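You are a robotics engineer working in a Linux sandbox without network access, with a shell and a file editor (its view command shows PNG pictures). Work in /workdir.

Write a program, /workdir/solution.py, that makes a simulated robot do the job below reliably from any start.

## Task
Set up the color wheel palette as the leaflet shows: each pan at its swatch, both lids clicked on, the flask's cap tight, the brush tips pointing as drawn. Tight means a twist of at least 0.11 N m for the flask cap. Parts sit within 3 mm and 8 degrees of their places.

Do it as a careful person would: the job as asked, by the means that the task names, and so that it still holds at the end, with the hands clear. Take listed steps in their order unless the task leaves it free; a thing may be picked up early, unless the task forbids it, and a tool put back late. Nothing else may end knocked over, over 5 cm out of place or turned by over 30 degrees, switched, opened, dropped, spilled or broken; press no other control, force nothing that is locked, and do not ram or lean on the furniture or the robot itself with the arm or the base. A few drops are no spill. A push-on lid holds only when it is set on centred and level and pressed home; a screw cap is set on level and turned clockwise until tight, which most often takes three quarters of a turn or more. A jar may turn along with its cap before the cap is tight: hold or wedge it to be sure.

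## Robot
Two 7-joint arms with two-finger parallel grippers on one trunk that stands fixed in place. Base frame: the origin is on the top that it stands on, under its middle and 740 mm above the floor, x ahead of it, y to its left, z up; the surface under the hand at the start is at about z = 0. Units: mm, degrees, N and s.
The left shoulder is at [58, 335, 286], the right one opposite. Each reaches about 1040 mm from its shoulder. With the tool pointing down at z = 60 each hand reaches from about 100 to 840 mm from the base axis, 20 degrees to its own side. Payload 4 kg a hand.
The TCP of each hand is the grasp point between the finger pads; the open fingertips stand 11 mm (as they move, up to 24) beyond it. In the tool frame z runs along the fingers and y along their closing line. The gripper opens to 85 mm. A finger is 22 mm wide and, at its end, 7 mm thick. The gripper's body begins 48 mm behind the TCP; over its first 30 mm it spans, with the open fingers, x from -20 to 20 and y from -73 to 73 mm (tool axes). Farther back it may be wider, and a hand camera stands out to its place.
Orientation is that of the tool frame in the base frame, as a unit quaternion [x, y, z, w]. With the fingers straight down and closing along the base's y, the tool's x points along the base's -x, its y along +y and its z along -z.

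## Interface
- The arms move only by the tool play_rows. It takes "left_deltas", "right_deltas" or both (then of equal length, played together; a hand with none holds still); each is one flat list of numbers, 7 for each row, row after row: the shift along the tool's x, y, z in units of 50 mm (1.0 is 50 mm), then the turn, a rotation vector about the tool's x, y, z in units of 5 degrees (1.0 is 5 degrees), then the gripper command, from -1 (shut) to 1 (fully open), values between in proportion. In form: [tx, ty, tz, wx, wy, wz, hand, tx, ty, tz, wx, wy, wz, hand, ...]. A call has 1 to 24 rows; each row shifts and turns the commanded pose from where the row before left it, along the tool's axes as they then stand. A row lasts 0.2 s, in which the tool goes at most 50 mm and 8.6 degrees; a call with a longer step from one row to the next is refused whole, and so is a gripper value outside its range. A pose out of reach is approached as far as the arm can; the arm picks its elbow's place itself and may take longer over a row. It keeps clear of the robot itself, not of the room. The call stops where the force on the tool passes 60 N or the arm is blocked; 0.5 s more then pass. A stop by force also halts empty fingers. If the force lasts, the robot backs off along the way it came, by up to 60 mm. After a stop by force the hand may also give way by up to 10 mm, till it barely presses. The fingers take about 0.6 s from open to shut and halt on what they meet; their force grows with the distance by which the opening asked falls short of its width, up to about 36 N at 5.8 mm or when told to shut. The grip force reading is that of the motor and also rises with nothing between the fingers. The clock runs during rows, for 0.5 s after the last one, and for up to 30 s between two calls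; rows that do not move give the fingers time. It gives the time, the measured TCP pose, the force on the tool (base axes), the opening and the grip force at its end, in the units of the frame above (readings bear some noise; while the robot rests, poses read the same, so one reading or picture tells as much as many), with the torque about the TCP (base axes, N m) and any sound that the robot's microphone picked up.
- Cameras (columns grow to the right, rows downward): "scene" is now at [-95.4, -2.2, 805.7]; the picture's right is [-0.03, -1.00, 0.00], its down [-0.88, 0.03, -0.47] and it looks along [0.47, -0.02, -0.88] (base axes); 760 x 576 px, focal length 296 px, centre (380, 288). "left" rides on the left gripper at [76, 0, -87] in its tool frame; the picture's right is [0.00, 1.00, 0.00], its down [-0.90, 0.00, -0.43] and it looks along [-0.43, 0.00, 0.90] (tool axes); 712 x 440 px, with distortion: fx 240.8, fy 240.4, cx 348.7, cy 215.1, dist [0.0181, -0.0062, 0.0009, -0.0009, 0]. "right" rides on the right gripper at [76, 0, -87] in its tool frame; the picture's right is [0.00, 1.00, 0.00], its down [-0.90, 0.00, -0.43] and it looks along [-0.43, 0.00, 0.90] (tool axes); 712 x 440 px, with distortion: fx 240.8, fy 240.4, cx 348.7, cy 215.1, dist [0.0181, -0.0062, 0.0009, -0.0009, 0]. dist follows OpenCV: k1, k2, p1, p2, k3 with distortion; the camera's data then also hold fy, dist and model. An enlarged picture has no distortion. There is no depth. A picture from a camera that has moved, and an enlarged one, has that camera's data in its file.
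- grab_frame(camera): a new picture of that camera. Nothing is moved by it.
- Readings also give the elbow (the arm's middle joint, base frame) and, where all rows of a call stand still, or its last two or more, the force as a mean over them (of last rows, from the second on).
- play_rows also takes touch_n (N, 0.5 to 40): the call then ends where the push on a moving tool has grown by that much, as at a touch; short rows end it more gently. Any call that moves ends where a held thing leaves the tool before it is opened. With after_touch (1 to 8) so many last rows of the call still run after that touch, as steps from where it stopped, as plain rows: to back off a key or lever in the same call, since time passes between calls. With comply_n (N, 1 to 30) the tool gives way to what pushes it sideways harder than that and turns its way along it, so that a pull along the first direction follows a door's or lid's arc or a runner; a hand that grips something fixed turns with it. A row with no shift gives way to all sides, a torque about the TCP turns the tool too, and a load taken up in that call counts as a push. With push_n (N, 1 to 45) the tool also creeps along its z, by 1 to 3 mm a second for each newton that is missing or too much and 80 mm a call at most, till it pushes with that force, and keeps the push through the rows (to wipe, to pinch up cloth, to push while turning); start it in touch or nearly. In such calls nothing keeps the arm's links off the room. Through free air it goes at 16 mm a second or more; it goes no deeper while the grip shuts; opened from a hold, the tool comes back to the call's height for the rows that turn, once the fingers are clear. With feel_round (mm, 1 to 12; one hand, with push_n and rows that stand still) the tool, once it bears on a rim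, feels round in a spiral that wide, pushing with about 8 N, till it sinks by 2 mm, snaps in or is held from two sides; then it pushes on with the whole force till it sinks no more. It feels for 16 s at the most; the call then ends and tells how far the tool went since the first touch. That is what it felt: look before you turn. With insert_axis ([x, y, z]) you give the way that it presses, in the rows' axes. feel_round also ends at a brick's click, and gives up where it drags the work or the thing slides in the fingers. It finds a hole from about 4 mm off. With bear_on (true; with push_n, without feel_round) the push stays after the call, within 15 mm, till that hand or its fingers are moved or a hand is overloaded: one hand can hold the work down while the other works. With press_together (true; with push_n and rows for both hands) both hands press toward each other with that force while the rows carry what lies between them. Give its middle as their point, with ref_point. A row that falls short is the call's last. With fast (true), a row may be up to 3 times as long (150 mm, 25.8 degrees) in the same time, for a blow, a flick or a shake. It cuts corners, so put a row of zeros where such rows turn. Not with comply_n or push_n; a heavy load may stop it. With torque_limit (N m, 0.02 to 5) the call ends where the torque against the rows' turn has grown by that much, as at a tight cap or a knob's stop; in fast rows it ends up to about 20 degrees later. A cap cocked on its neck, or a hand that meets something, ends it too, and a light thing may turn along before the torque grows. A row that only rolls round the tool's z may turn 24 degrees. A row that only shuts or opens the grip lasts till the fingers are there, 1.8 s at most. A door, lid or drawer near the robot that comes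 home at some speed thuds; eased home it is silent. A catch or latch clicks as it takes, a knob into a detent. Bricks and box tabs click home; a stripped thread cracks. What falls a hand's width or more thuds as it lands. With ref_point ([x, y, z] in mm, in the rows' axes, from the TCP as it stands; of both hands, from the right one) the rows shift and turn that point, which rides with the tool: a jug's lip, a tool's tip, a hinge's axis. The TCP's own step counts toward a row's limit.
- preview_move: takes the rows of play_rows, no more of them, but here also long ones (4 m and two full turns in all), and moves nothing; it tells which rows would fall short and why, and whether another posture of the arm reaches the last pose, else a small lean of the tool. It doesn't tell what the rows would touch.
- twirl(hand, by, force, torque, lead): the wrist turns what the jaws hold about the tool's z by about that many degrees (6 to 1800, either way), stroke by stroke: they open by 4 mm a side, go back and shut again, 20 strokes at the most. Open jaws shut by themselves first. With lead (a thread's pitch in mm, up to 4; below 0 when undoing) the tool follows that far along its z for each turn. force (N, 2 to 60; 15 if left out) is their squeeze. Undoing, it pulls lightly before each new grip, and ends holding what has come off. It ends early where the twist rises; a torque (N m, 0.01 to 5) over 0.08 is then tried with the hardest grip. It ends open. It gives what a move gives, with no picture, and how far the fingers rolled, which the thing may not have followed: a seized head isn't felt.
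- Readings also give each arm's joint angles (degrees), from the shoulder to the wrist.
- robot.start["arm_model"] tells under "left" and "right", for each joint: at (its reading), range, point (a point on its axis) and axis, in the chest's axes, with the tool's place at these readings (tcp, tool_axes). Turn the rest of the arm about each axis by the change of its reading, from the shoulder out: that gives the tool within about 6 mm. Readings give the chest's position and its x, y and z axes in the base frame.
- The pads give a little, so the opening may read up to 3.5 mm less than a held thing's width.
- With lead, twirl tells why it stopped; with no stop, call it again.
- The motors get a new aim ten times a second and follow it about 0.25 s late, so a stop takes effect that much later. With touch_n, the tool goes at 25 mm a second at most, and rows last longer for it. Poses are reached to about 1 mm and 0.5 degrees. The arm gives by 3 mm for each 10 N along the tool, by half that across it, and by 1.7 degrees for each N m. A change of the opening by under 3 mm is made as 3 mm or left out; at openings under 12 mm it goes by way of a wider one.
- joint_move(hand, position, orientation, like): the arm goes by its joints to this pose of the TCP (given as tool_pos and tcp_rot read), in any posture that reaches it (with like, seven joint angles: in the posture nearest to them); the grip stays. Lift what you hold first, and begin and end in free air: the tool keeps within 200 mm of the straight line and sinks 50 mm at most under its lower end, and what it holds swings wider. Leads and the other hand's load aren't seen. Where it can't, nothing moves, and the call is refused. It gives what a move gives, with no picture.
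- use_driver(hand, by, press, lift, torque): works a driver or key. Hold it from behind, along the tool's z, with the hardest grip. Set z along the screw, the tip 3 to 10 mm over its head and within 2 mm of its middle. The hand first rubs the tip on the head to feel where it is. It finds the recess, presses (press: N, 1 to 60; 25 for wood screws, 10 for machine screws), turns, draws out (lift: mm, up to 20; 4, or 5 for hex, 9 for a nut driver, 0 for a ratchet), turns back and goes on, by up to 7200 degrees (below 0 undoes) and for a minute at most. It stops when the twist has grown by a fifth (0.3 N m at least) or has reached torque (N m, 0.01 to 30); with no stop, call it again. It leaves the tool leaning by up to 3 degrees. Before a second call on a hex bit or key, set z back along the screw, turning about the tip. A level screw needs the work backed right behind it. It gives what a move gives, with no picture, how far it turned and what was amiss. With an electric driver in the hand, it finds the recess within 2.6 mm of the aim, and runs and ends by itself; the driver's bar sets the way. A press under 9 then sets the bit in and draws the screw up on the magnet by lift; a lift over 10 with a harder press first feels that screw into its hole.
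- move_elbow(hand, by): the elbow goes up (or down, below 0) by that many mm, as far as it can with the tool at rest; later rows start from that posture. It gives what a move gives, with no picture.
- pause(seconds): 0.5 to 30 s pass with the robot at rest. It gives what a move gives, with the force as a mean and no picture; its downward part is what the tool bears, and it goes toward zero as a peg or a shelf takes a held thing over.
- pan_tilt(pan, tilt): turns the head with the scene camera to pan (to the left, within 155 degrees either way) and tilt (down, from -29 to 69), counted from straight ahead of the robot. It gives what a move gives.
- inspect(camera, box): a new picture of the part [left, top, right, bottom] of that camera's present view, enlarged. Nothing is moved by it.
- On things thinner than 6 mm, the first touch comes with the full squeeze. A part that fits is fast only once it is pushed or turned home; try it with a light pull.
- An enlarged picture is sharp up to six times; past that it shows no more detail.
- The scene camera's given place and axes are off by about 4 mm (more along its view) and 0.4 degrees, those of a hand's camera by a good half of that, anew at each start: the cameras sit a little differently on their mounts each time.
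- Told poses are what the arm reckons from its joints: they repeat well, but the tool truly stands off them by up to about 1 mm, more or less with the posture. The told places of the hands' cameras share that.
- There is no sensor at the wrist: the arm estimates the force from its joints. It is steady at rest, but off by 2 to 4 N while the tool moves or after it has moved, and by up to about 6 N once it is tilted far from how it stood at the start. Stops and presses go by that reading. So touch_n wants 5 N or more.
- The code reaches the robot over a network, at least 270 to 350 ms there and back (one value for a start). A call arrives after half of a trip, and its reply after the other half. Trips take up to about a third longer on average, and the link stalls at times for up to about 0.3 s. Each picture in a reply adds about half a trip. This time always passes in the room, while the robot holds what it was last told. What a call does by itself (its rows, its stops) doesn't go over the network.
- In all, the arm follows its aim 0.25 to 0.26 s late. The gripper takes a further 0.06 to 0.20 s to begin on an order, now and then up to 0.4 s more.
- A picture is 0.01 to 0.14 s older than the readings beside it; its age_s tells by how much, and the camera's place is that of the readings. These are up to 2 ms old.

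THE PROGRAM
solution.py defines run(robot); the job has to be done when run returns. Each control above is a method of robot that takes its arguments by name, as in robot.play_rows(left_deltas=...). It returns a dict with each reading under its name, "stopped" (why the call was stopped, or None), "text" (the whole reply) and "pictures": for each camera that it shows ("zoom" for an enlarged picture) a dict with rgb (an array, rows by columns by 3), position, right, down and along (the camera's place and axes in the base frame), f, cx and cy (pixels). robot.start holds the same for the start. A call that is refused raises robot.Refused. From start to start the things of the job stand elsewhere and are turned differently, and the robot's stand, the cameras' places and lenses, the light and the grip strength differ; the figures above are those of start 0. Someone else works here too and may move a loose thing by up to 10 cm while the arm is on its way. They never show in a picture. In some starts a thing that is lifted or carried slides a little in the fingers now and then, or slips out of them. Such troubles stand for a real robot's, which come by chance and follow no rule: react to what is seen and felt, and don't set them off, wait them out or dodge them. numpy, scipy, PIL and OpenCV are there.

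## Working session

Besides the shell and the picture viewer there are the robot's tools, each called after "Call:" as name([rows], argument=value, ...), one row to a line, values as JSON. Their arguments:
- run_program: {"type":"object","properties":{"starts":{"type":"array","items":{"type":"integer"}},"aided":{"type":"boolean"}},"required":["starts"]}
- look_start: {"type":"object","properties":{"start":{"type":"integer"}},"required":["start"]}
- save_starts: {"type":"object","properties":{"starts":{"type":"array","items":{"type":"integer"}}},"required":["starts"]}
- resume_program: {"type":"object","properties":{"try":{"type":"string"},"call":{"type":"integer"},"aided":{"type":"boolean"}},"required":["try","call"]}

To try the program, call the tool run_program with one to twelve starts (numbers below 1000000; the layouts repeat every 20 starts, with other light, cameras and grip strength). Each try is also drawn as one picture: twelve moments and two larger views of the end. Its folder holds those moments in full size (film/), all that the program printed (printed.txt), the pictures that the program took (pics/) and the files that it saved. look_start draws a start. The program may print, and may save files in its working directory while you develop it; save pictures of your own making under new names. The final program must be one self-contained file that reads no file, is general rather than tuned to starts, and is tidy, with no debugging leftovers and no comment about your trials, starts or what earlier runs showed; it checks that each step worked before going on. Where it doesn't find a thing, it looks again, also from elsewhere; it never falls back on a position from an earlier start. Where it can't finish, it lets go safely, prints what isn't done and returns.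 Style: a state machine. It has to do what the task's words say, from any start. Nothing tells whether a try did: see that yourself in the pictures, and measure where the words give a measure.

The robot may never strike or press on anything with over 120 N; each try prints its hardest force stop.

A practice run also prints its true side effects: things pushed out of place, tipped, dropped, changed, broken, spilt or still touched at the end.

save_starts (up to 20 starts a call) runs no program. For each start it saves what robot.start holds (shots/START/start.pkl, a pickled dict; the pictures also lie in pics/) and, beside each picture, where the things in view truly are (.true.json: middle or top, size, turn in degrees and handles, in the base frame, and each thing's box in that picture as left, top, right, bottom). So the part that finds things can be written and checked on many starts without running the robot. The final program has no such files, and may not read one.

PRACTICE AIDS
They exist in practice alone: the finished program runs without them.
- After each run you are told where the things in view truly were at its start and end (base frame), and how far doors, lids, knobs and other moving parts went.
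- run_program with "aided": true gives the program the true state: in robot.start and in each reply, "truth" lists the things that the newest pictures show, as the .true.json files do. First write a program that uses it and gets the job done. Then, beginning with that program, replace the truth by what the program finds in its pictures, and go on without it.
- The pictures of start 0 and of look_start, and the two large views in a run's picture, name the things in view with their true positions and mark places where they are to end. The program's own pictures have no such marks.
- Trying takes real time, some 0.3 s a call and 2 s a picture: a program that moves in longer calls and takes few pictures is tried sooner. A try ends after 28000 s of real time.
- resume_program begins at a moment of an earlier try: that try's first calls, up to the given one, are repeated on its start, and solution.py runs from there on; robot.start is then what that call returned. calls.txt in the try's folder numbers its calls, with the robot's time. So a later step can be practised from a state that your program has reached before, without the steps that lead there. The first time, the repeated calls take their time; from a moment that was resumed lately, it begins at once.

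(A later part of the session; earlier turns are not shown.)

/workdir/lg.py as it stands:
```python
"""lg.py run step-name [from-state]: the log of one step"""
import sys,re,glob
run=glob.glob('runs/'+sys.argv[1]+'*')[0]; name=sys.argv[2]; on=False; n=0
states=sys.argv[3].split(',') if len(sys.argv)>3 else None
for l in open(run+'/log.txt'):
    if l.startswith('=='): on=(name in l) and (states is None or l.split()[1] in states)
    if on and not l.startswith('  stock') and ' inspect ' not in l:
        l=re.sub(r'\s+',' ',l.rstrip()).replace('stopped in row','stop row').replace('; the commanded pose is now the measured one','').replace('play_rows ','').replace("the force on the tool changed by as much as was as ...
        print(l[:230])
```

Call:
run_program(starts=[40,41,42,43,44,46,50,53,55,56,65,67], aided=true)

```text
start 40: the program ran to its end; ended at 892 s after 487 calls; force stops 0; side effects: none; picture: runs/018_start40/film.png
truly, at the start (base frame, mm): lemon whole pan middle [296.0, 283.0, 12.0], turned 175.0 degrees; ochre whole pan middle [240.0, 247.0, 12.0], turned 3.0 degrees; orange whole pan middle [420.0, 257.0, 12.0], turned 91.0 degrees; scarlet whole pan middle [426.0, 195.0, 12.0], turned -6.0 degrees; rose whole pan middle [349.0, 190.0, 12.0], turned -116.0 degrees; violet whole pan middle [204.0, 371.0, 6.0], turned -98.0 degrees; ultramarine whole pan middle [364.0, 247.0, 12.0], turned 0.0 degrees; turquoise whole pan middle [240.0, 195.0, 12.0], turned 5.0 degrees; sap green whole pan middle [302.0, 195.0, 12.0], turned 0.0 degrees; umber whole pan middle [240.0, 299.0, 12.0], turned 4.0 degrees; gray whole pan middle [412.0, 301.0, 12.0], turned -159.0 degrees; black whole pan middle [351.0, 305.0, 12.0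], turned -153.0 degrees; dipper cup middle [240.0, -220.0, 18.0], turned -90.0 degrees; dipper cup middle [155.0, -306.0, 12.0], turned 20.0 degrees; square water flask middle [383.0, -220.0, 33.0], turned -87.0 degrees; red travel brush middle [445.0, -253.0, 23.0], turned -160.0 degrees
truly, at the end (base frame, mm): lemon whole pan middle [429.0, 22.0, 29.0], turned -180.0 degrees; ochre whole pan middle [417.0, -21.0, 29.0], turned -30.0 degrees; orange whole pan middle [385.0, -53.0, 29.0], turned 121.0 degrees; scarlet whole pan middle [339.0, -65.0, 29.0], turned 90.0 degrees; rose whole pan middle [297.0, -53.0, 29.0], turned -120.0 degrees; violet whole pan middle [264.0, -21.0, 29.0], turned -150.0 degrees; ultramarine whole pan middle [253.0, 24.0, 29.0], turned 0.0 degrees; turquoise whole pan middle [264.0, 67.0, 29.0], turned -30.0 degrees; sap green whole pan middle [296.0, 99.0, 29.0], turned -60.0 degrees; umber whole pan middle [340.0, 110.0, 29.0], turned -90.0 degrees; gray whole pan middle [385.0, 100.0, 29.0], turned -120.0 degrees; black whole pan middle [417.0, 68.0, 29.0], turned -150.0 degrees; dipper cup middle [339.0, 69.0, 35.0], turned -84.0 degrees; square water flask middle [340.0, 23.0, 50.0], turned -89.0 degrees; red travel brush middle [329.0, -118.0, 35.0], turned 59.0 degrees; green travel brush middle [331.0, -148.0, 35.0], turned 23.0 degrees
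orange pan, grasp: it is not where it was seen
The palette is set up.

start 41: the program ran to its end; ended at 868 s after 458 calls; force stops 0; side effects: none; picture: runs/018_start41/film.png
truly, at the start (base frame, mm): lemon whole pan middle [252.0, 347.0, 12.0], turned 4.0 degrees; ochre whole pan middle [190.0, 347.0, 12.0], turned 3.0 degrees; orange whole pan middle [376.0, 347.0, 12.0], turned -3.0 degrees; scarlet whole pan middle [376.0, 295.0, 12.0], turned -6.0 degrees; rose whole pan middle [314.0, 295.0, 12.0], turned 0.0 degrees; violet whole pan middle [257.0, 439.0, 9.0], turned -26.0 degrees; ultramarine whole pan middle [314.0, 347.0, 12.0], turned 0.0 degrees; turquoise whole pan middle [190.0, 295.0, 12.0], turned 5.0 degrees; sap green whole pan middle [252.0, 295.0, 12.0], turned 0.0 degrees; umber whole pan middle [193.0, 433.0, 11.0], turned -54.0 degrees; gray whole pan middle [376.0, 399.0, 12.0], turned 1.0 degrees; black whole pan middle [314.0, 399.0, 12.0], turned 2.0 degrees; dipper cup middle [299.0, -292.0, 12.0], turned 69.0 degrees; dipper cup middle [59.0, -176.0, 12.0], turned -143.0 degrees; square water flask middle [333.0, -120.0, 33.0], turned -87.0 degrees; red travel brush middle [395.0, -153.0, 23.0], turned -160.0 degrees
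truly, at the end (base frame, mm): lemon whole pan middle [378.0, 124.0, 29.0], turned 0.0 degrees; ochre whole pan middle [366.0, 79.0, 29.0], turned -30.0 degrees; orange whole pan middle [334.0, 46.0, 29.0], turned -60.0 degrees; scarlet whole pan middle [290.0, 34.0, 29.0], turned 90.0 degrees; rose whole pan middle [247.0, 47.0, 29.0], turned 60.0 degrees; violet whole pan middle [214.0, 79.0, 29.0], turned 30.0 degrees; ultramarine whole pan middle [203.0, 123.0, 29.0], turned 0.0 degrees; turquoise whole pan middle [214.0, 167.0, 29.0], turned -30.0 degrees; sap green whole pan middle [246.0, 199.0, 29.0], turned -60.0 degrees; umber whole pan middle [290.0, 210.0, 29.0], turned 90.0 degrees; gray whole pan middle [334.0, 200.0, 29.0], turned 60.0 degrees; black whole pan middle [366.0, 167.0, 29.0], turned 30.0 degrees; dipper cup middle [290.0, 77.0, 35.0], turned 71.0 degrees; dipper cup middle [290.0, 169.0, 35.0], turned -160.0 degrees; square water flask middle [290.0, 123.0, 50.0], turned -90.0 degrees; red travel brush middle [280.0, -18.0, 35.0], turned 37.0 degrees
The palette is set up.

start 42: the program ran to its end; ended at 880 s after 503 calls; force stops 0; side effects: none; picture: runs/018_start42/film.png
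truly, at the start (base frame, mm): lemon whole pan middle [315.0, 294.0, 12.0], turned -16.0 degrees; ochre whole pan middle [240.0, 297.0, 12.0], turned 3.0 degrees; orange whole pan middle [426.0, 297.0, 12.0], turned -3.0 degrees; scarlet whole pan middle [426.0, 245.0, 12.0], turned -6.0 degrees; rose whole pan middle [364.0, 245.0, 12.0], turned 0.0 degrees; violet whole pan middle [278.0, 422.0, 6.0], turned 163.0 degrees; ultramarine whole pan middle [364.0, 297.0, 12.0], turned 0.0 degrees; turquoise whole pan middle [240.0, 245.0, 12.0], turned 5.0 degrees; sap green whole pan middle [302.0, 245.0, 12.0], turned 0.0 degrees; umber whole pan middle [217.0, 386.0, 10.0], turned -46.0 degrees; gray whole pan middle [444.0, 356.0, 12.0], turned -172.0 degrees; black whole pan middle [354.0, 355.0, 12.0], turned -167.0 degrees; dipper cup middle [115.0, -161.0, 12.0], turned 63.0 degrees; dipper cup middle [110.0, -252.0, 12.0], turned 102.0 degrees; square water flask middle [383.0, -170.0, 33.0], turned -87.0 degrees; red travel brush middle [445.0, -203.0, 23.0], turned -156.0 degrees
truly, at the end (base frame, mm): lemon whole pan middle [428.0, 72.0, 29.0], turned 0.0 degrees; ochre whole pan middle [417.0, 28.0, 29.0], turned -30.0 degrees; orange whole pan middle [385.0, -3.0, 29.0], turned -60.0 degrees; scarlet whole pan middle [340.0, -15.0, 29.0], turned 90.0 degrees; rose whole pan middle [296.0, -3.0, 29.0], turned 60.0 degrees; violet whole pan middle [263.0, 29.0, 29.0], turned -150.0 degrees; ultramarine whole pan middle [252.0, 73.0, 29.0], turned 0.0 degrees; turquoise whole pan middle [265.0, 117.0, 29.0], turned -30.0 degrees; sap green whole pan middle [296.0, 150.0, 29.0], turned -61.0 degrees; umber whole pan middle [341.0, 161.0, 29.0],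 turned -90.0 degrees; gray whole pan middle [385.0, 149.0, 29.0], turned -120.0 degrees; black whole pan middle [417.0, 117.0, 29.0], turned -150.0 degrees; dipper cup middle [340.0, 26.0, 35.0], turned 56.0 degrees; dipper cup middle [340.0, 119.0, 35.0], turned 65.0 degrees; square water flask middle [339.0, 73.0, 50.0], turned -90.0 degrees; red travel brush middle [329.0, -68.0, 35.0], turned 43.0 degrees
left cup, grasp: it is not where it was seen
left cup's lid, approach: it is not seen twice in one place
The palette is set up.

start 43: the program ran to its end; ended at 992 s after 524 calls; force stops 0; side effects: none; picture: runs/018_start43/film.png
truly, at the start (base frame, mm): lemon whole pan middle [250.0, 317.0, 12.0], turned 159.0 degrees; ochre whole pan middle [190.0, 297.0, 12.0], turned 3.0 degrees; orange whole pan middle [407.0, 302.0, 12.0], turned 17.0 degrees; scarlet whole pan middle [389.0, 248.0, 12.0], turned -32.0 degrees; rose whole pan middle [314.0, 245.0, 12.0], turned 0.0 degrees; violet whole pan middle [260.0, 388.0, 10.0], turned 40.0 degrees; ultramarine whole pan middle [314.0, 297.0, 12.0], turned 0.0 degrees; turquoise whole pan middle [190.0, 245.0, 12.0], turned 5.0 degrees; sap green whole pan middle [252.0, 245.0, 12.0], turned 0.0 degrees; umber whole pan middle [190.0, 349.0, 12.0], turned 4.0 degrees; gray whole pan middle [376.0, 349.0, 12.0], turned 1.0 degrees; black whole pan middle [314.0, 349.0, 12.0], turned 2.0 degrees; dipper cup middle [97.0, -167.0, 12.0], turned -128.0 degrees; dipper cup middle [95.0, -245.0, 12.0], turned 176.0 degrees; square water flask middle [333.0, -170.0, 33.0], turned -87.0 degrees; red travel brush middle [395.0, -203.0, 23.0], turned -160.0 degrees
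truly, at the end (base frame, mm): lemon whole pan middle [379.0, 73.0, 29.0], turned 179.0 degrees; ochre whole pan middle [366.0, 29.0, 29.0], turned -30.0 degrees; orange whole pan middle [335.0, -3.0, 29.0], turned -60.0 degrees; scarlet whole pan middle [290.0, -14.0, 29.0], turned -90.0 degrees; rose whole pan middle [246.0, -3.0, 29.0], turned 60.0 degrees; violet whole pan middle [214.0, 28.0, 29.0], turned -150.0 degrees; ultramarine whole pan middle [203.0, 74.0, 29.0], turned 0.0 degrees; turquoise whole pan middle [214.0, 117.0, 29.0], turned -30.0 degrees; sap green whole pan middle [247.0, 149.0, 29.0], turned -60.0 degrees; umber whole pan middle [290.0, 160.0, 29.0], turned -90.0 degrees; gray whole pan middle [334.0, 150.0, 29.0], turned 60.0 degrees; black whole pan middle [367.0, 117.0, 29.0], turned 31.0 degrees; dipper cup middle [290.0, 119.0, 35.0], turned -126.0 degrees; dipper cup middle [289.0, 27.0, 35.0], turned -176.0 degrees; square water flask middle [290.0, 73.0, 50.0], turned -89.0 degrees; red travel brush middle [279.0, -67.0, 35.0], turned -90.0 degrees
lemon pan, seat: it does not go into its seat
The palette is set up.

start 44: the program ran to its end; ended at 869 s after 469 calls; force stops 0; side effects: none; picture: runs/018_start44/film.png
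truly, at the start (base frame, mm): lemon whole pan middle [302.0, 247.0, 12.0], turned 4.0 degrees; ochre whole pan middle [240.0, 247.0, 12.0], turned 3.0 degrees; orange whole pan middle [426.0, 247.0, 12.0], turned -3.0 degrees; scarlet whole pan middle [426.0, 195.0, 12.0], turned -6.0 degrees; rose whole pan middle [364.0, 195.0, 12.0], turned 0.0 degrees; violet whole pan middle [313.0, 299.0, 12.0], turned -177.0 degrees; ultramarine whole pan middle [379.0, 248.0, 12.0], turned -55.0 degrees; turquoise whole pan middle [240.0, 195.0, 12.0], turned 5.0 degrees; sap green whole pan middle [302.0, 195.0, 12.0], turned 0.0 degrees; umber whole pan middle [255.0, 337.0, 9.0], turned 178.0 degrees; gray whole pan middle [426.0, 299.0, 12.0], turned 1.0 degrees; black whole pan middle [377.0, 298.0, 12.0], turned -64.0 degrees; dipper cup middle [240.0, -220.0, 18.0], turned -90.0 degrees; dipper cup middle [201.0, -279.0, 17.0], turned 67.0 degrees; square water flask middle [383.0, -220.0, 33.0], turned -87.0 degrees; red travel brush middle [445.0, -253.0, 23.0], turned -161.0 degrees
truly, at the end (base frame, mm): lemon whole pan middle [428.0, 23.0, 29.0], turned 0.0 degrees; ochre whole pan middle [417.0, -21.0, 29.0], turned -30.0 degrees; orange whole pan middle [384.0, -53.0, 29.0], turned -60.0 degrees; scarlet whole pan middle [341.0, -65.0, 29.0], turned 90.0 degrees; rose whole pan middle [296.0, -53.0, 29.0], turned 60.0 degrees; violet whole pan middle [264.0, -20.0, 29.0], turned -150.0 degrees; ultramarine whole pan middle [253.0, 24.0, 29.0], turned 0.0 degrees; turquoise whole pan middle [264.0, 67.0, 29.0], turned -29.0 degrees; sap green whole pan middle [296.0, 100.0, 29.0], turned -60.0 degrees; umber whole pan middle [341.0, 112.0, 29.0],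 turned 90.0 degrees; gray whole pan middle [384.0, 100.0, 29.0], turned 60.0 degrees; black whole pan middle [415.0, 67.0, 29.0], turned -150.0 degrees; dipper cup middle [340.0, 69.0, 35.0], turned -119.0 degrees; dipper cup middle [340.0, -23.0, 35.0], turned 70.0 degrees; square water flask middle [340.0, 23.0, 50.0], turned -91.0 degrees; red travel brush middle [328.0, -117.0, 35.0], turned 54.0 degrees
umber pan, approach: it is not seen twice in one place
The palette is set up.

start 46: the program ran to its end; ended at 882 s after 480 calls; force stops 0; side effects: none; picture: runs/018_start46/film.png
truly, at the start (base frame, mm): lemon whole pan middle [302.0, 297.0, 12.0], turned 4.0 degrees; ochre whole pan middle [205.0, 334.0, 11.0], turned 169.0 degrees; orange whole pan middle [426.0, 297.0, 12.0], turned -3.0 degrees; scarlet whole pan middle [417.0, 228.0, 12.0], turned 174.0 degrees; rose whole pan middle [364.0, 245.0, 12.0], turned 0.0 degrees; violet whole pan middle [302.0, 349.0, 12.0], turned -6.0 degrees; ultramarine whole pan middle [364.0, 297.0, 12.0], turned 0.0 degrees; turquoise whole pan middle [240.0, 245.0, 12.0], turned 5.0 degrees; sap green whole pan middle [302.0, 245.0, 12.0], turned 0.0 degrees; umber whole pan middle [228.0, 416.0, 6.0], turned 93.0 degrees; gray whole pan middle [441.0, 349.0, 12.0], turned -69.0 degrees; black whole pan middle [364.0, 349.0, 12.0], turned 2.0 degrees; dipper cup middle [290.0, -344.0, 12.0], turned -174.0 degrees; dipper cup middle [103.0, -237.0, 12.0], turned -110.0 degrees; square water flask middle [383.0, -170.0, 33.0], turned -87.0 degrees; red travel brush middle [445.0, -203.0, 23.0], turned -157.0 degrees
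truly, at the end (base frame, mm): lemon whole pan middle [429.0, 73.0, 29.0], turned 0.0 degrees; ochre whole pan middle [417.0, 30.0, 29.0], turned 150.0 degrees; orange whole pan middle [384.0, -3.0, 29.0], turned -60.0 degrees; scarlet whole pan middle [340.0, -15.0, 29.0], turned 89.0 degrees; rose whole pan middle [296.0, -3.0, 29.0], turned 60.0 degrees; violet whole pan middle [264.0, 29.0, 29.0], turned 30.0 degrees; ultramarine whole pan middle [252.0, 72.0, 29.0], turned 0.0 degrees; turquoise whole pan middle [264.0, 117.0, 29.0], turned -30.0 degrees; sap green whole pan middle [296.0, 149.0, 29.0], turned -61.0 degrees; umber whole pan middle [341.0, 162.0, 29.0], turned 90.0 degrees; gray whole pan middle [384.0, 150.0, 29.0], turned -120.0 degrees; black whole pan middle [416.0, 117.0, 29.0], turned 30.0 degrees; dipper cup middle [340.0, 26.0, 35.0], turned -157.0 degrees; dipper cup middle [340.0, 120.0, 35.0], turned 162.0 degrees; square water flask middle [340.0, 73.0, 50.0], turned -89.0 degrees; red travel brush middle [329.0, -67.0, 35.0], turned 51.0 degrees
green brush, approach: no hand can bring it to its place
The palette is set up.

start 50: the program ran to its end; ended at 1031 s after 558 calls; force stops 0; side effects: none; picture: runs/018_start50/film.png
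truly, at the start (base frame, mm): lemon whole pan middle [252.0, 197.0, 12.0], turned 4.0 degrees; ochre whole pan middle [190.0, 197.0, 12.0], turned 3.0 degrees; orange whole pan middle [376.0, 197.0, 12.0], turned -3.0 degrees; scarlet whole pan middle [376.0, 145.0, 12.0], turned -6.0 degrees; rose whole pan middle [327.0, 123.0, 12.0], turned 10.0 degrees; violet whole pan middle [243.0, 329.0, 6.0], turned -64.0 degrees; ultramarine whole pan middle [314.0, 197.0, 12.0], turned 0.0 degrees; turquoise whole pan middle [190.0, 145.0, 12.0], turned 5.0 degrees; sap green whole pan middle [252.0, 145.0, 12.0], turned 0.0 degrees; umber whole pan middle [168.0, 286.0, 10.0], turned 119.0 degrees; gray whole pan middle [376.0, 249.0, 12.0], turned 1.0 degrees; black whole pan middle [314.0, 249.0, 12.0], turned 2.0 degrees; dipper cup middle [208.0, -282.0, 18.0], turned -21.0 degrees; square water flask middle [348.0, -254.0, 33.0], turned -174.0 degrees; red travel brush middle [395.0, -303.0, 23.0], turned -157.0 degrees; green travel brush middle [435.0, -306.0, 23.0], turned -95.0 degrees
truly, at the end (base frame, mm): lemon whole pan middle [378.0, -28.0, 29.0], turned 0.0 degrees; ochre whole pan middle [366.0, -70.0, 29.0], turned -30.0 degrees; orange whole pan middle [335.0, -103.0, 29.0], turned -60.0 degrees; scarlet whole pan middle [290.0, -115.0, 29.0], turned 90.0 degrees; rose whole pan middle [246.0, -104.0, 29.0], turned 60.0 degrees; violet whole pan middle [214.0, -72.0, 29.0], turned -150.0 degrees; ultramarine whole pan middle [202.0, -28.0, 29.0], turned 0.0 degrees; turquoise whole pan middle [215.0, 17.0, 29.0], turned -30.0 degrees; sap green whole pan middle [246.0, 49.0, 29.0], turned -60.0 degrees; umber whole pan middle [290.0, 61.0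, 29.0], turned 89.0 degrees; gray whole pan middle [334.0, 50.0, 29.0], turned 60.0 degrees; black whole pan middle [367.0, 18.0, 29.0], turned 30.0 degrees; dipper cup middle [290.0, 20.0, 35.0], turned -66.0 degrees; dipper cup middle [290.0, -73.0, 35.0], turned 96.0 degrees; square water flask middle [290.0, -27.0, 50.0], turned -180.0 degrees; red travel brush middle [279.0, -168.0, 35.0], turned 88.0 degrees
ochre pan, seat: it does not go into its seat
ochre pan, grasp: it is not where it was seen
The palette is set up.

start 53: the program ran to its end; ended at 1002 s after 515 calls; force stops 0; side effects: none; picture: runs/018_start53/film.png
truly, at the start (base frame, mm): lemon whole pan middle [302.0, 297.0, 12.0], turned 4.0 degrees; ochre whole pan middle [224.0, 295.0, 12.0], turned 103.0 degrees; orange whole pan middle [426.0, 297.0, 12.0], turned -3.0 degrees; scarlet whole pan middle [426.0, 245.0, 12.0], turned -6.0 degrees; rose whole pan middle [364.0, 245.0, 12.0], turned 0.0 degrees; ultramarine whole pan middle [364.0, 297.0, 12.0], turned 0.0 degrees; turquoise whole pan middle [240.0, 245.0, 12.0], turned 5.0 degrees; sap green whole pan middle [302.0, 245.0, 12.0], turned 0.0 degrees; umber whole pan middle [240.0, 349.0, 12.0], turned 4.0 degrees; gray whole pan middle [426.0, 349.0, 12.0], turned 1.0 degrees; black whole pan middle [370.0, 357.0, 12.0], turned 138.0 degrees; dipper cup middle [140.0, -164.0, 12.0], turned -91.0 degrees; dipper cup middle [246.0, -297.0, 18.0], turned 6.0 degrees; square water flask middle [383.0, -170.0, 33.0], turned -87.0 degrees; red travel brush middle [445.0, -203.0, 23.0], turned -158.0 degrees; green travel brush middle [485.0, -206.0, 23.0], turned -95.0 degrees
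truly, at the end (base frame, mm): lemon whole pan middle [429.0, 73.0, 29.0], turned 1.0 degrees; ochre whole pan middle [417.0, 29.0, 29.0], turned 151.0 degrees; orange whole pan middle [385.0, -3.0, 29.0], turned -60.0 degrees; scarlet whole pan middle [340.0, -15.0, 29.0], turned 90.0 degrees; rose whole pan middle [296.0, -3.0, 29.0], turned 60.0 degrees; violet whole pan middle [264.0, 28.0, 29.0], turned -150.0 degrees; ultramarine whole pan middle [253.0, 74.0, 29.0], turned 0.0 degrees; turquoise whole pan middle [264.0, 116.0, 29.0], turned -30.0 degrees; sap green whole pan middle [296.0, 148.0, 29.0], turned -60.0 degrees; umber whole pan middle [340.0, 162.0, 29.0], turned -90.0 degrees; gray whole pan middle [384.0, 150.0, 29.0], turned 60.0 degrees; black whole pan middle [416.0, 117.0, 29.0], turned -150.0 degrees; square water flask middle [340.0, 73.0, 50.0], turned -89.0 degrees; red travel brush middle [329.0, -67.0, 35.0], turned 49.0 degrees; green travel brush middle [331.0, -98.0, 35.0], turned 22.0 degrees; dipper lid middle [340.0, 119.0, 45.0], turned -161.0 degrees
The palette is set up.

start 55: the program ran to its end; ended at 836 s after 457 calls; force stops 0; side effects: none; picture: runs/018_start55/film.png
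truly, at the start (base frame, mm): lemon whole pan middle [302.0, 347.0, 12.0], turned 4.0 degrees; ochre whole pan middle [240.0, 347.0, 12.0], turned 3.0 degrees; orange whole pan middle [426.0, 347.0, 12.0], turned -3.0 degrees; scarlet whole pan middle [449.0, 293.0, 12.0], turned -117.0 degrees; rose whole pan middle [364.0, 295.0, 12.0], turned 0.0 degrees; violet whole pan middle [302.0, 399.0, 12.0], turned -6.0 degrees; ultramarine whole pan middle [364.0, 347.0, 12.0], turned 0.0 degrees; turquoise whole pan middle [235.0, 306.0, 12.0], turned 35.0 degrees; sap green whole pan middle [302.0, 295.0, 12.0], turned 0.0 degrees; umber whole pan middle [240.0, 399.0, 12.0], turned 4.0 degrees; gray whole pan middle [426.0, 399.0, 12.0], turned 1.0 degrees; black whole pan middle [364.0, 399.0, 12.0], turned 2.0 degrees; dipper cup middle [278.0, -292.0, 12.0], turned 63.0 degrees; dipper cup middle [108.0, -200.0, 12.0], turned 87.0 degrees; square water flask middle [397.0, -117.0, 33.0], turned -22.0 degrees; red travel brush middle [445.0, -153.0, 23.0], turned -163.0 degrees
truly, at the end (base frame, mm): lemon whole pan middle [428.0, 123.0, 29.0], turned 0.0 degrees; ochre whole pan middle [416.0, 80.0, 29.0], turned -30.0 degrees; orange whole pan middle [385.0, 46.0, 29.0], turned -60.0 degrees; scarlet whole pan middle [340.0, 34.0, 29.0], turned -89.0 degrees; rose whole pan middle [297.0, 47.0, 29.0], turned 60.0 degrees; violet whole pan middle [264.0, 80.0, 29.0], turned 30.0 degrees; ultramarine whole pan middle [252.0, 124.0, 29.0], turned 0.0 degrees; turquoise whole pan middle [264.0, 167.0, 29.0], turned -30.0 degrees; sap green whole pan middle [297.0, 199.0, 29.0], turned -61.0 degrees; umber whole pan middle [340.0, 210.0, 29.0], turned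 -90.0 degrees; gray whole pan middle [385.0, 199.0, 29.0], turned 59.0 degrees; black whole pan middle [417.0, 167.0, 29.0], turned 30.0 degrees; dipper cup middle [339.0, 77.0, 35.0], turned 72.0 degrees; dipper cup middle [340.0, 169.0, 35.0], turned 62.0 degrees; square water flask middle [340.0, 123.0, 50.0], turned 0.0 degrees; red travel brush middle [328.0, -17.0, 35.0], turned -90.0 degrees
The palette is set up.

start 56: the program ran to its end; ended at 865 s after 488 calls; force stops 0; side effects: none; picture: runs/018_start56/film.png
truly, at the start (base frame, mm): lemon whole pan middle [302.0, 247.0, 12.0], turned 4.0 degrees; ochre whole pan middle [240.0, 247.0, 12.0], turned 3.0 degrees; orange whole pan middle [426.0, 247.0, 12.0], turned -3.0 degrees; scarlet whole pan middle [426.0, 195.0, 12.0], turned -6.0 degrees; rose whole pan middle [364.0, 195.0, 12.0], turned 0.0 degrees; violet whole pan middle [302.0, 299.0, 12.0], turned -6.0 degrees; ultramarine whole pan middle [364.0, 247.0, 12.0], turned 0.0 degrees; turquoise whole pan middle [230.0, 195.0, 12.0], turned 94.0 degrees; sap green whole pan middle [302.0, 195.0, 12.0], turned 0.0 degrees; umber whole pan middle [211.0, 306.0, 12.0], turned 26.0 degrees; gray whole pan middle [426.0, 299.0, 12.0], turned 1.0 degrees; black whole pan middle [364.0, 299.0, 12.0], turned 2.0 degrees; dipper cup middle [167.0, -255.0, 12.0], turned -108.0 degrees; dipper cup middle [225.0, -333.0, 18.0], turned 9.0 degrees; square water flask middle [383.0, -220.0, 33.0], turned -87.0 degrees; red travel brush middle [445.0, -253.0, 23.0], turned -163.0 degrees
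truly, at the end (base frame, mm): lemon whole pan middle [429.0, 23.0, 29.0], turned 0.0 degrees; ochre whole pan middle [417.0, -21.0, 29.0], turned -30.0 degrees; orange whole pan middle [385.0, -54.0, 29.0], turned -60.0 degrees; scarlet whole pan middle [341.0, -65.0, 29.0], turned 89.0 degrees; rose whole pan middle [297.0, -53.0, 29.0], turned 60.0 degrees; violet whole pan middle [265.0, -21.0, 29.0], turned 30.0 degrees; ultramarine whole pan middle [253.0, 22.0, 29.0], turned 0.0 degrees; turquoise whole pan middle [264.0, 67.0, 29.0], turned 150.0 degrees; sap green whole pan middle [296.0, 100.0, 29.0], turned -60.0 degrees; umber whole pan middle [340.0, 110.0, 29.0], turned -90.0 degrees; gray whole pan middle [384.0, 100.0, 29.0], turned 60.0 degrees; black whole pan middle [417.0, 67.0, 29.0], turned 30.0 degrees; dipper cup middle [340.0, 69.0, 35.0], turned -131.0 degrees; dipper cup middle [340.0, -22.0, 35.0], turned 15.0 degrees; square water flask middle [340.0, 23.0, 50.0], turned -89.0 degrees; red travel brush middle [329.0, -117.0, 35.0], turned 52.0 degrees
right cup's lid, grasp: it is not where it was seen
The palette is set up.

start 65: the program ran to its end; ended at 1038 s after 561 calls; force stops 0; side effects: none; picture: runs/018_start65/film.png
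truly, at the start (base frame, mm): lemon whole pan middle [278.0, 157.0, 12.0], turned 78.0 degrees; ochre whole pan middle [210.0, 160.0, 12.0], turned -172.0 degrees; orange whole pan middle [426.0, 147.0, 12.0], turned -3.0 degrees; scarlet whole pan middle [418.0, 78.0, 12.0], turned 103.0 degrees; rose whole pan middle [375.0, 88.0, 12.0], turned 117.0 degrees; violet whole pan middle [283.0, 269.0, 6.0], turned 85.0 degrees; ultramarine whole pan middle [364.0, 147.0, 12.0], turned 0.0 degrees; turquoise whole pan middle [240.0, 95.0, 12.0], turned 5.0 degrees; sap green whole pan middle [302.0, 95.0, 12.0], turned 0.0 degrees; umber whole pan middle [174.0, 220.0, 6.0], turned 150.0 degrees; gray whole pan middle [426.0, 199.0, 12.0], turned 1.0 degrees; black whole pan middle [364.0, 199.0, 12.0], turned 2.0 degrees; dipper cup middle [200.0, -321.0, 17.0], turned -55.0 degrees; square water flask middle [383.0, -320.0, 33.0], turned -87.0 degrees; red travel brush middle [445.0, -353.0, 23.0], turned -155.0 degrees; green travel brush middle [485.0, -356.0, 23.0], turned -95.0 degrees
truly, at the end (base frame, mm): lemon whole pan middle [428.0, -77.0, 29.0], turned 0.0 degrees; ochre whole pan middle [417.0, -121.0, 29.0], turned 151.0 degrees; orange whole pan middle [384.0, -153.0, 29.0], turned -60.0 degrees; scarlet whole pan middle [340.0, -165.0, 29.0], turned 90.0 degrees; rose whole pan middle [296.0, -154.0, 29.0], turned 60.0 degrees; violet whole pan middle [263.0, -122.0, 29.0], turned 30.0 degrees; ultramarine whole pan middle [252.0, -77.0, 29.0], turned 0.0 degrees; turquoise whole pan middle [264.0, -32.0, 29.0], turned -30.0 degrees; sap green whole pan middle [296.0, -1.0, 29.0], turned -60.0 degrees; umber whole pan middle [340.0, 10.0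, 29.0], turned 90.0 degrees; gray whole pan middle [385.0, 0.0, 29.0], turned 60.0 degrees; black whole pan middle [417.0, -33.0, 29.0], turned 30.0 degrees; dipper cup middle [339.0, -31.0, 35.0], turned -48.0 degrees; dipper cup middle [339.0, -123.0, 35.0], turned -92.0 degrees; square water flask middle [340.0, -77.0, 50.0], turned -90.0 degrees; red travel brush middle [329.0, -218.0, 35.0], turned 49.0 degrees
flask's cap, approach: it is not seen twice in one place
umber pan, inspect: it is no longer in its seat
umber pan, grasp: it is not where it was seen
The palette is set up.

start 67: the program ran to its end; ended at 1110 s after 567 calls; force stops 0; side effects: none; picture: runs/018_start67/film.png
truly, at the start (base frame, mm): lemon whole pan middle [302.0, 347.0, 12.0], turned 4.0 degrees; ochre whole pan middle [240.0, 347.0, 12.0], turned 3.0 degrees; orange whole pan middle [426.0, 347.0, 12.0], turned -3.0 degrees; scarlet whole pan middle [445.0, 280.0, 12.0], turned 121.0 degrees; rose whole pan middle [373.0, 300.0, 12.0], turned 57.0 degrees; violet whole pan middle [281.0, 440.0, 9.0], turned 115.0 degrees; ultramarine whole pan middle [364.0, 347.0, 12.0], turned 0.0 degrees; turquoise whole pan middle [240.0, 295.0, 12.0], turned 5.0 degrees; sap green whole pan middle [302.0, 295.0, 12.0], turned 0.0 degrees; gray whole pan middle [426.0, 399.0, 12.0], turned 1.0 degrees; black whole pan middle [364.0, 399.0, 12.0], turned 2.0 degrees; dipper cup middle [90.0, -125.0, 12.0], turned -145.0 degrees; dipper cup middle [100.0, -204.0, 12.0], turned 63.0 degrees; square water flask middle [383.0, -120.0, 33.0], turned -87.0 degrees; red travel brush middle [445.0, -153.0, 23.0], turned -155.0 degrees; green travel brush middle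 [485.0, -156.0, 23.0], turned -95.0 degrees
truly, at the end (base frame, mm): lemon whole pan middle [427.0, 124.0, 29.0], turned 0.0 degrees; ochre whole pan middle [417.0, 78.0, 29.0], turned -30.0 degrees; orange whole pan middle [385.0, 47.0, 29.0], turned -60.0 degrees; scarlet whole pan middle [340.0, 35.0, 29.0], turned 90.0 degrees; rose whole pan middle [296.0, 46.0, 29.0], turned 60.0 degrees; violet whole pan middle [263.0, 79.0, 29.0], turned -149.0 degrees; ultramarine whole pan middle [251.0, 123.0, 29.0], turned 0.0 degrees; turquoise whole pan middle [264.0, 167.0, 29.0], turned -30.0 degrees; sap green whole pan middle [296.0, 199.0, 29.0], turned -61.0 degrees; umber whole pan middle [340.0, 211.0, 29.0], turned -90.0 degrees; gray whole pan middle [385.0, 199.0, 29.0], turned 60.0 degrees; black whole pan middle [417.0, 167.0, 29.0], turned 30.0 degrees; dipper cup middle [340.0, 169.0, 35.0], turned -138.0 degrees; dipper cup middle [340.0, 77.0, 35.0], turned 73.0 degrees; square water flask middle [340.0, 123.0, 50.0], turned -90.0 degrees; red travel brush middle [328.0, -17.0, 35.0], turned -89.0 degrees
ultramarine pan, seat: it does not go into its seat
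The palette is set up.
```

```bash
cd /workdir; ls runs/018_start40 | head -20; f(){ echo "#### $1 $2"; python lg.py $1 "$2" | grep -v "^ #\|^ wheel\|find_wheel" | awk -v n=$3 '{a[NR]=$0} /SETBACK/{s[NR]=1} END{for(i=1;i<=NR;i++){p=0;for(j=i-2;j<=i+n;j++) if(j in s)p=1; if(p)print substr(a[i],1,170)}}'; }; f 018_start40 "orange pan" 6; f 018_start42 "left cup (" 5; f 018_start42 "left cup's lid" 7; f 018_start44 "umber pan" 7; f 018_start46 "green brush" 4; f 018_start56 "right cup's lid" 5; f 018_start65 "flask's cap" 7
```

```text
calls.txt
film
film.png
log.txt
pics
printed.txt
rec.pkl
solution.py
#### 018_start40 orange pan
== APPROACH orange pan (real 58 cpu 10)
 plan left thing [420.1 256.79 4.81] yaw 90.7 tilt 0.0 agr 1.00 odd 0.04 vs orange who [ 0.1 -0.2 -1.7] lean -0 w 20/34 spin 29 h 50 q [-35. 38. -70. 112. 41. 61. 36.]
 plan left thing [419.58 257.21 4.98] yaw 90.8 tilt 0.0 agr 1.00 odd 0.05 vs orange who [-0.4 0.2 -1.5] lean -0 w 20/34 spin 29 h 50 q [-35. 37. -70. 112. 41. 61. 36.]
== GRASP orange pan (real 63 cpu 11)
 near [421.62 254.24 4.98] yaw 94.8 tilt 0.0 agr 0.00 odd 0.64 moved [ 2. -3. -0.] 4.0
!! SETBACK GRASP it is not where it was seen
== RECOVER orange pan (real 65 cpu 11)
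== SEARCH orange pan (real 66 cpu 11)
#### 018_start42 left cup (
== APPROACH left cup (real 273 cpu 29)
 plan right thing [ 112.2 -163.32 1.88] yaw 132.8 tilt 0.0 agr 0.91 odd 0.19 vs dipper cup [-2.8 -2.3 1.9] lean 20 w 36/50 spin -43 h 50 q [ 2. 35. -74. 123. 22. 64. 123.
 plan right thing [ 114.52 -160.97 0.22] yaw 77.7 tilt 0.0 agr 1.00 odd 0.07 vs dipper cup [-0.5 0. 0.2] lean 20 w 36/50 spin -48 h 50 q [ 5. 36. -73. 121. 23. 66. 125.]
== GRASP left cup (real 284 cpu 30)
 near [ 113.77 -162.81 0.08] yaw 77.7 tilt 0.0 agr 0.01 odd 0.94 moved [-0.8 -1.8 -0.1] 0.0
!! SETBACK GRASP it is not where it was seen
== RECOVER left cup (real 285 cpu 30)
== SEARCH left cup (real 286 cpu 30)
#### 018_start42 left cup's lid
== APPROACH left cup's lid (real 345 cpu 38)
 plan right thing [ 313.03 -173.4 3.66] yaw 38.6 tilt 0.0 agr 0.98 odd 0.06 lean -0 w 42/56 spin -9 h 70 q [-25. 33. -79. 123. 40. 57. 101.]
 plan right thing [ 312.93 -169.8 3.5 ] yaw 134.4 tilt 0.0 agr 0.98 odd 0.05 lean -0 w 42/50 spin -14 h 70 q [-24. 33. -79. 123. 40. 57. 117.]
 plan right thing [ 312.81 -169.95 3.24] yaw 0.6 tilt 0.0 agr 0.95 odd 0.03 lean -0 w 42/56 spin -1 h 70 q [-24. 33. -79. 123. 40. 57. 103.]
 plan right thing [ 312.77 -170.01 3.15] yaw 45.3 tilt 0.0 agr 0.98 odd 0.05 lean -0 w 42/50 spin 15 h 70 q [-24. 33. -79. 123. 40. 57. 87.]
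 plan right thing [ 312.96 -170.1 3.25] yaw 120.4 tilt 0.0 agr 0.98 odd 0.05 lean -0 w 42/56 spin -0 h 70 q [-24. 33. -79. 123. 40. 57. 103.]
!! SETBACK APPROACH it is not seen twice in one place
== RECOVER left cup's lid (real 362 cpu 44)
== SEARCH left cup's lid (real 362 cpu 44)
#### 018_start44 umber pan
== APPROACH umber pan (real 226 cpu 25)
 plan left thing [256.45 334.51 3.59] yaw 178.1 tilt 27.8 agr 0.89 odd 0.00 vs umber whol [ 1.5 0.1 -0.5] lean 10 w 32/46 spin -88 h 50 q [-101. 51. -72. 115. 17. 69. 111
 plan left thing [254.81 335.66 2.71] yaw 177.5 tilt 17.7 agr 1.00 odd 0.01 vs umber whol [ 0.1 0.3 -1. ] lean 10 w 32/46 spin -88 h 50 q [-97. 44. -78. 123. 20. 62. 98.]
 plan left thing [255.43 338.37 -0.04] yaw 177.9 tilt 0.0 agr 0.94 odd 0.00 vs umber whol [ 0.4 1.4 -3.5] lean 10 w 20/34 spin 92 h 50 q [-60. 32. -81. 127. 32. 62. 141.]
 plan left thing [255.61 334.65 3.34] yaw 177.9 tilt 27.4 agr 0.93 odd 0.01 vs umber whol [ 0.6 0.2 -0.8] lean 10 w 32/46 spin -88 h 50 q [-102. 51. -73. 116. 17. 69. 111
 plan left thing [254.42 335.43 3.82] yaw 177.0 tilt 19.1 agr 1.00 odd 0.01 vs umber whol [-0.1 0.2 0. ] lean -0 w 20/34 spin -87 h 50 q [ -88. 58. -100. 127. 40. 72. 149
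!! SETBACK APPROACH it is not seen twice in one place
== RECOVER umber pan (real 241 cpu 29)
== SEARCH umber pan (real 241 cpu 29)
#### 018_start46 green brush
== APPROACH green brush (real 499 cpu 38)
!! SETBACK APPROACH no hand can bring it to its place
== RECOVER green brush (real 500 cpu 38)
== SEARCH green brush (real 501 cpu 38)
#### 018_start56 right cup's lid
== APPROACH right cup's lid (real 354 cpu 31)
 plan right thing [ 298.13 -389.24 -3.18] yaw 36.1 tilt 5.5 agr 1.00 odd 0.01 lean 10 w 42/56 spin -6 h 69 q [-78. 34. -84. 126. 36. 59. 89.]
 plan right thing [ 296.94 -389.28 -2.91] yaw 167.2 tilt 0.0 agr 1.00 odd 0.01 lean 10 w 42/56 spin 13 h 69 q [-85. 37. -83. 124. 32. 59. 90.]
== GRASP right cup's lid (real 359 cpu 32)
 near [ 297.11 -389.08 -0.71] yaw 168.8 tilt 11.0 agr 0.98 odd 0.00 moved [0.2 0.2 2.2] 11.0
!! SETBACK GRASP it is not where it was seen
== RECOVER right cup's lid (real 361 cpu 32)
== SEARCH right cup's lid (real 362 cpu 32)
#### 018_start65 flask's cap
== APPROACH flask's cap (real 457 cpu 57)
 plan right thing [ 381.92 -371.81 6.04] yaw 92.9 tilt 0.0 agr 0.84 odd 0.21 lean -0 w 28/42 spin -3 h 88 q [-59. 34. -74. 119. 40. 58. 57.]
 plan right thing [ 381.68 -374.32 2.1 ] yaw 48.1 tilt 9.6 agr 1.00 odd 0.22 lean -0 w 28/42 spin 12 h 88 q [-43. 34. -70. 117. 44. 65. 19.]
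 plan right thing [ 381.9 -371.71 5.79] yaw 64.6 tilt 0.0 agr 0.90 odd 0.22 lean -0 w 28/42 spin -4 h 88 q [-59. 34. -74. 119. 40. 58. 29.]
 plan right thing [ 381.2 -372.06 7.61] yaw 48.6 tilt 8.1 agr 0.96 odd 0.23 lean -0 w 28/42 spin 11 h 88 q [-45. 35. -69. 114. 42. 66. 24.]
 plan right thing [ 381.65 -371.28 6.18] yaw 30.2 tilt 0.0 agr 0.90 odd 0.22 lean -0 w 28/42 spin -0 h 88 q [-59. 34. -74. 119. 39. 58. 34.]
!! SETBACK APPROACH it is not seen twice in one place
== RECOVER flask's cap (real 471 cpu 62)
== SEARCH flask's cap (real 471 cpu 62)
```

```bash
cd /workdir && python lg.py 018_start43 "lemon pan" | grep -v "find_wheel" | sed -n '5,48p' | cut -c1-150; python lg.py 018_start50 "ochre pan" | grep -v "find_wheel" | sed -n '5,75p' | grep -v "^ wheel"| cut -c1-150
```

```text
 #103 joint_move l n0 p[300.8, 297.5, 164.3] F[1.9, -2.0, -0.1] w85.3 t188
 plan left thing [249.13 317.04 5.91] yaw 159.4 tilt 0.0 agr 1.00 odd 0.06 vs lemon whol [-0.9 0. -0.6] lean 20 w 20/34 spin 21 h 50 q [-35. 37. -69. 
== GRASP lemon pan (real 129 cpu 17)
 #105 l n5 p[263.3, 311.3, 55.6] F[-0.2, -0.6, 2.1] w33.5 t191
 near [249.21 317.19 5.99] yaw 159.3 tilt 0.0 agr 1.00 odd 0.10 moved [0.1 0.2 0.1] 0.1 vs lemon whol [-0.8 0.2 -0.5]
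 #107 l n1 p[260.4, 312.9, 46.0] F[-0.9, -1.8, 1.5] w33.5 t193
 #108 l n4 {'touch_n': 7.0} p[256.0, 315.3, 31.7] F[0.4, -2.3, 1.6] w33.5 t195
 #109 l n1 p[256.6, 313.6, 35.8] F[-1.3, -1.4, 0.8] w33.5 t196
 #110 l n1 p[256.4, 313.8, 35.6] F[-0.9, -1.8, 1.1] w20.0 t197
== CARRY lemon pan (real 133 cpu 17)
 #111 l n4 p[256.6, 313.8, 78.9] F[-0.2, 0.1, -2.1] w20.0 t199
 #112 l n12 p[385.1, 73.4, 78.9] F[-1.0, -0.5, 0.7] w20.0 t202
== SEAT lemon pan (real 136 cpu 17)
 held [-1.42 -0.26 27.08] dr [-0. -2.8 0.1] d [ 1.22 -0.26 -3.45] agr 0.96
 wheel [289.49 72.8 23.16] yaw 0.2 tilt 0.1 agr 0.95
 off seat [ 0.29 0.2 29.69] r[ 0.4 2.6 -0.1]
 #114 l n1 p[386.4, 73.1, 60.0] F[0.4, 0.4, 1.2] w20.0 t204
 #115 l n3 p[387.0, 74.0, 56.2] F[1.9, -1.0, 1.2] w20.0 t206
 held [-1.7 0.14 27.13] dr [ 0. -1.1 0. ] d [-0.29 0.4 0.04] agr 0.95
 wheel [289.45 72.84 22.95] yaw 0.2 tilt 0.1 agr 0.94
 off seat [-0.65 -0.92 7.44] r[ 0.1 1. -0. ]
 #117 l n1 p[387.2, 73.0, 60.5] F[0.3, -2.0, 0.1] w20.0 t207
 #118 l n3 p[386.5, 72.8, 55.9] F[0.4, -1.6, 1.5] w20.0 t208
 held [-1.98 -0.06 27.4 ] dr [-0. -0.5 0. ] d [-0.28 -0.2 0.28] agr 0.89
 wheel [289.41 72.74 22.83] yaw 0.2 tilt 0.1 agr 0.95
 off seat [0.08 0.37 7.08] r[ 0.1 0.6 -0. ]
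 #120 l n10 {'touch_n': 7.0} p[387.0, 72.9, 54.6] F[-0.1, -0.6, 2.6] w20.0 t211 stop row 6 (left hand): TOUCH
 down [-0.15 0.27 5.87] r[ 0.1 0. -0. ]
 #121 l n6 {'touch_n': 9.0} p[386.8, 72.8, 54.6] F[-0.1, -1.4, 2.2] w20.0 t213 stop row 6 (left hand): TOUCH
 down [0.05 0.37 5.87] r[ 0.1 0. -0. ]
 #122 l n1 p[386.8, 72.7, 56.9] F[0.9, 0.6, -0.1] w20.0 t214
 held [-2.23 0.12 27.55] dr [ 0. -0.1 -0. ] d [-0.25 0.18 0.14] agr 0.91
 wheel [289.58 72.86 22.83] yaw 0.2 tilt 0.1 agr 0.96
 off seat [-0.01 0.37 7.91] r[0.1 0.3 0. ]
 #124 l n10 {'touch_n': 7.0} p[387.1, 73.7, 54.5] F[0.5, -2.0, 2.1] w20.0 t217 stop row 5 (left hand): TOUCH
 down [-0.09 -0.63 5.59] r[ 0.1 -0.2 0. ]
 #125 l n6 {'touch_n': 9.0} p[387.2, 73.7, 54.5] F[0.8, -2.3, 2.7] w20.0 t219 stop row 5 (left hand): TOUCH
 down [-0.19 -0.63 5.59] r[ 0.1 -0.2 0. ]
 #126 l n1 p[387.2, 73.8, 56.7] F[1.1, -1.4, 0.0] w20.0 t220
 held [-0.05 0.09 26.33] dr [ 0.1 9.3 -0.1] d [ 2.18 -0.03 -1.21] agr 0.96
 wheel [289.55 72.85 22.72] yaw 0.2 tilt 0.1 agr 0.94
 off seat [ 1.24 -0.67 9.87] r[ 0.2 -9.5 0.1]
 #128 l n2 p[383.4, 73.1, 60.0] F[1.8, -1.6, -0.1] w20.0 t222
 #129 l n3 p[384.4, 73.0, 55.3] F[0.5, -0.2, 0.8] w20.0 t223
 #64 joint_move l n0 p[245.9, 206.6, 164.0] F[-0.5, 1.3, -0.9] w85.1 t116
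 plan left thing [188.27 197.38 5.62] yaw 3.4 tilt 0.1 agr 1.00 odd 0.07 vs ochre whol [-1.7 0.4 -0.9] lean -20 w 20/34 spin -33 h 50 q [-29. 37. -75.
== GRASP ochre pan (real 96 cpu 15)
 #66 l n5 p[203.7, 198.4, 56.1] F[-0.7, 2.7, -2.1] w34.4 t119
 near [188.29 197.36 6.05] yaw 3.3 tilt 0.0 agr 1.00 odd 0.03 moved [ 0. -0. 0.4] 0.1 vs ochre whol [-1.7 0.4 -0.5]
 #68 l n1 p[200.2, 198.1, 46.8] F[-0.7, 2.3, -2.1] w34.4 t120
 #69 l n4 {'touch_n': 7.0} p[194.2, 197.9, 31.8] F[1.2, 3.2, -2.1] w34.4 t122
 #70 l n1 p[197.3, 197.7, 35.8] F[-0.2, 3.6, -2.3] w34.4 t123
 #71 l n1 p[197.2, 197.6, 35.7] F[-0.3, 3.6, -2.6] w20.0 t125
== CARRY ochre pan (real 99 cpu 15)
 #72 l n4 p[196.9, 197.7, 79.4] F[-1.2, 3.4, -3.2] w20.0 t126
 #73 l n14 p[372.8, -74.7, 78.9] F[0.0, 2.5, 0.0] w20.0 t130
== SEAT ochre pan (real 102 cpu 15)
 held [-0.54 -0.26 30.08] dr [ 0. -1.4 -0.1] d [-2.41 -0.26 -0.82] agr 0.97
 off seat [-1.9 0.27 27.9 ] r[-0.2 1.1 0.1]
 #75 l n1 p[373.3, -76.4, 63.0] F[0.8, 1.1, -0.1] w20.0 t132
 #76 l n3 p[374.0, -75.3, 59.2] F[-0.8, 2.8, -0.4] w20.0 t133
 held [-0.1 0.19 29.52] dr [-0. 0.2 0.1] d [ 0.45 0.44 -0.57] agr 0.92
 off seat [ 0.48 -0.07 8.14] r[-0.5 -0.1 0.2]
 #78 l n10 {'touch_n': 7.0} p[373.6, -75.2, 54.3] F[-0.7, 2.0, -1.0] w20.0 t136 stop row 8 (left hand): TOUCH
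 down [-0.04 0.02 3.27] r[-0.1 0.2 0.1]
 #79 l n6 {'touch_n': 9.0} p[373.5, -75.2, 54.3] F[-0.5, 2.3, -1.4] w20.0 t138 stop row 6 (left hand): TOUCH
 down [-0.12 -0.03 3.27] r[-0.1 0.2 0.1]
 #80 l n1 p[373.0, -74.9, 58.9] F[-0.3, 2.5, -2.2] w20.0 t139
 held [ 0.55 0.28 29.09] dr [-0. 0.2 -0. ] d [ 0.64 0.09 -0.42] agr 0.88
 off seat [0.18 0.13 8.17] r[-0.1 -0.1 0.1]
 #82 l n10 {'touch_n': 7.0} p[373.4, -75.4, 54.1] F[-1.2, 2.1, -1.9] w20.0 t142 stop row 7 (left hand): TOUCH
 down [ 0.78 -0.1 3.37] r[-0.1 -0.1 0.1]
 #83 l n6 {'touch_n': 9.0} p[373.1, -75.6, 54.1] F[-0.6, 2.5, -2.5] w20.0 t145 stop row 6 (left hand): TOUCH
 down [ 0.64 -0.48 3.36] r[-0.2 -0.1 0.2]
 #84 l n1 p[373.3, -75.5, 58.3] F[-1.5, 2.8, -3.0] w20.0 t146
 held [ 0.49 0.23 28.76] dr [0. 0. 0.] d [-0.06 -0.05 -0.33] agr 0.91
 off seat [ 0.86 -0.2 7.99] r[-0. -0.1 0.1]
 #86 l n10 {'touch_n': 7.0} p[372.5, -74.3, 54.1] F[0.4, 2.4, -1.7] w20.0 t148 stop row 7 (left hand): TOUCH
 down [-0.44 0.53 3.79] r[-0. -0.1 -0.4]
 #87 l n6 {'touch_n': 9.0} p[372.5, -74.2, 54.1] F[0.1, 2.6, -1.6] w20.0 t150 stop row 6 (left hand): TOUCH
 down [-0.49 0.61 3.79] r[-0. -0.1 -0.4]
 #88 l n1 p[372.4, -74.1, 57.7] F[0.1, 2.5, -2.6] w20.0 t152
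 held [ 0.88 0.16 28.52] dr [-0. 0.1 0. ] d [ 0.39 -0.07 -0.24] agr 0.88
 off seat [-0.43 0.54 7.52] r[-0. -0.2 -0.4]
 #90 l n10 {'touch_n': 7.0} p[372.7, -75.4, 54.2] F[0.8, 2.7, -1.5] w20.0 t155 stop row 7 (left hand): TOUCH
 down [ 0.5 -0.52 4.01] r[-0.1 -0.2 0.1]
 #91 l n6 {'touch_n': 9.0} p[372.8, -75.4, 54.2] F[0.9, 2.5, -1.6] w20.0 t157 stop row 6 (left hand): TOUCH
 down [ 0.59 -0.47 4.01] r[-0.1 -0.2 0.1]
 #92 l n1 p[372.6, -75.0, 57.8] F[0.5, 2.5, -3.3] w20.0 t158
!! SETBACK SEAT it does not go into its seat
== RECOVER ochre pan (real 120 cpu 16)
 #93 l n2 p[372.5, -75.3, 78.9] F[1.1, 2.1, -1.3] w20.0 t159
 #94 l n14 p[196.3, 197.6, 81.1] F[0.9, 1.2, -1.3] w20.0 t163
 #95 l n1 p[196.2, 197.2, 81.0] F[0.9, 1.2, -1.3] w20.0 t164
 #96 l n20 {'touch_n': 7.0} p[196.1, 198.0, 33.3] F[-1.1, 2.3, 0.7] w20.0 t168 stop row 18 (left hand): TOUCH
 #97 l n1 p[196.2, 198.0, 33.2] F[-1.1, 2.1, -0.4] w26.6 t170
 #98 l n4 p[196.1, 198.1, 161.5] F[-1.3, 3.1, -3.7] w26.6 t171
 #99 l n1 p[196.0, 198.0, 161.8] F[-1.3, 2.8, -3.3] w85.1 t173
== SEARCH ochre pan (real 127 cpu 16)
 #100 joint_move l n0 p[225.0, 150.2, 219.7] F[0.6, 2.2, -1.5] w85.1 t186
== CHOOSE ochre pan (real 135 cpu 18)
== APPROACH ochre pan (real 135 cpu 18)
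 plan left thing [187.33 197.4 4.8 ] yaw 3.6 tilt 0.0 agr 1.00 odd 0.07 vs ochre whol [-1.7 0.4 -1.7] lean 20 w 20/34 spin -34 h 50 q [-29. 37. -76. 1
 #105 joint_move l n0 p[243.0, 200.9, 163.6] F[0.1, 1.4, -2.4] w85.1 t192
 plan left thing [187.33 197.4 4.8 ] yaw 3.6 tilt 0.0 agr 1.00 odd 0.07 vs ochre whol [-1.7 0.4 -1.7] lean 20 w 20/34 spin -34 h 50 q [-29. 37. -76. 1
== GRASP ochre pan (real 138 cpu 19)
 #107 l n5 p[201.5, 198.4, 55.5] F[0.5, 4.5, -2.2] w34.4 t196
 near [190.39 196.73 4.83] yaw -0.3 tilt 0.0 agr 0.00 odd 0.59 moved [ 3.1 -0.7 0. ] 3.9
!! SETBACK GRASP it is not where it was seen
== RECOVER ochre pan (real 140 cpu 19)
```

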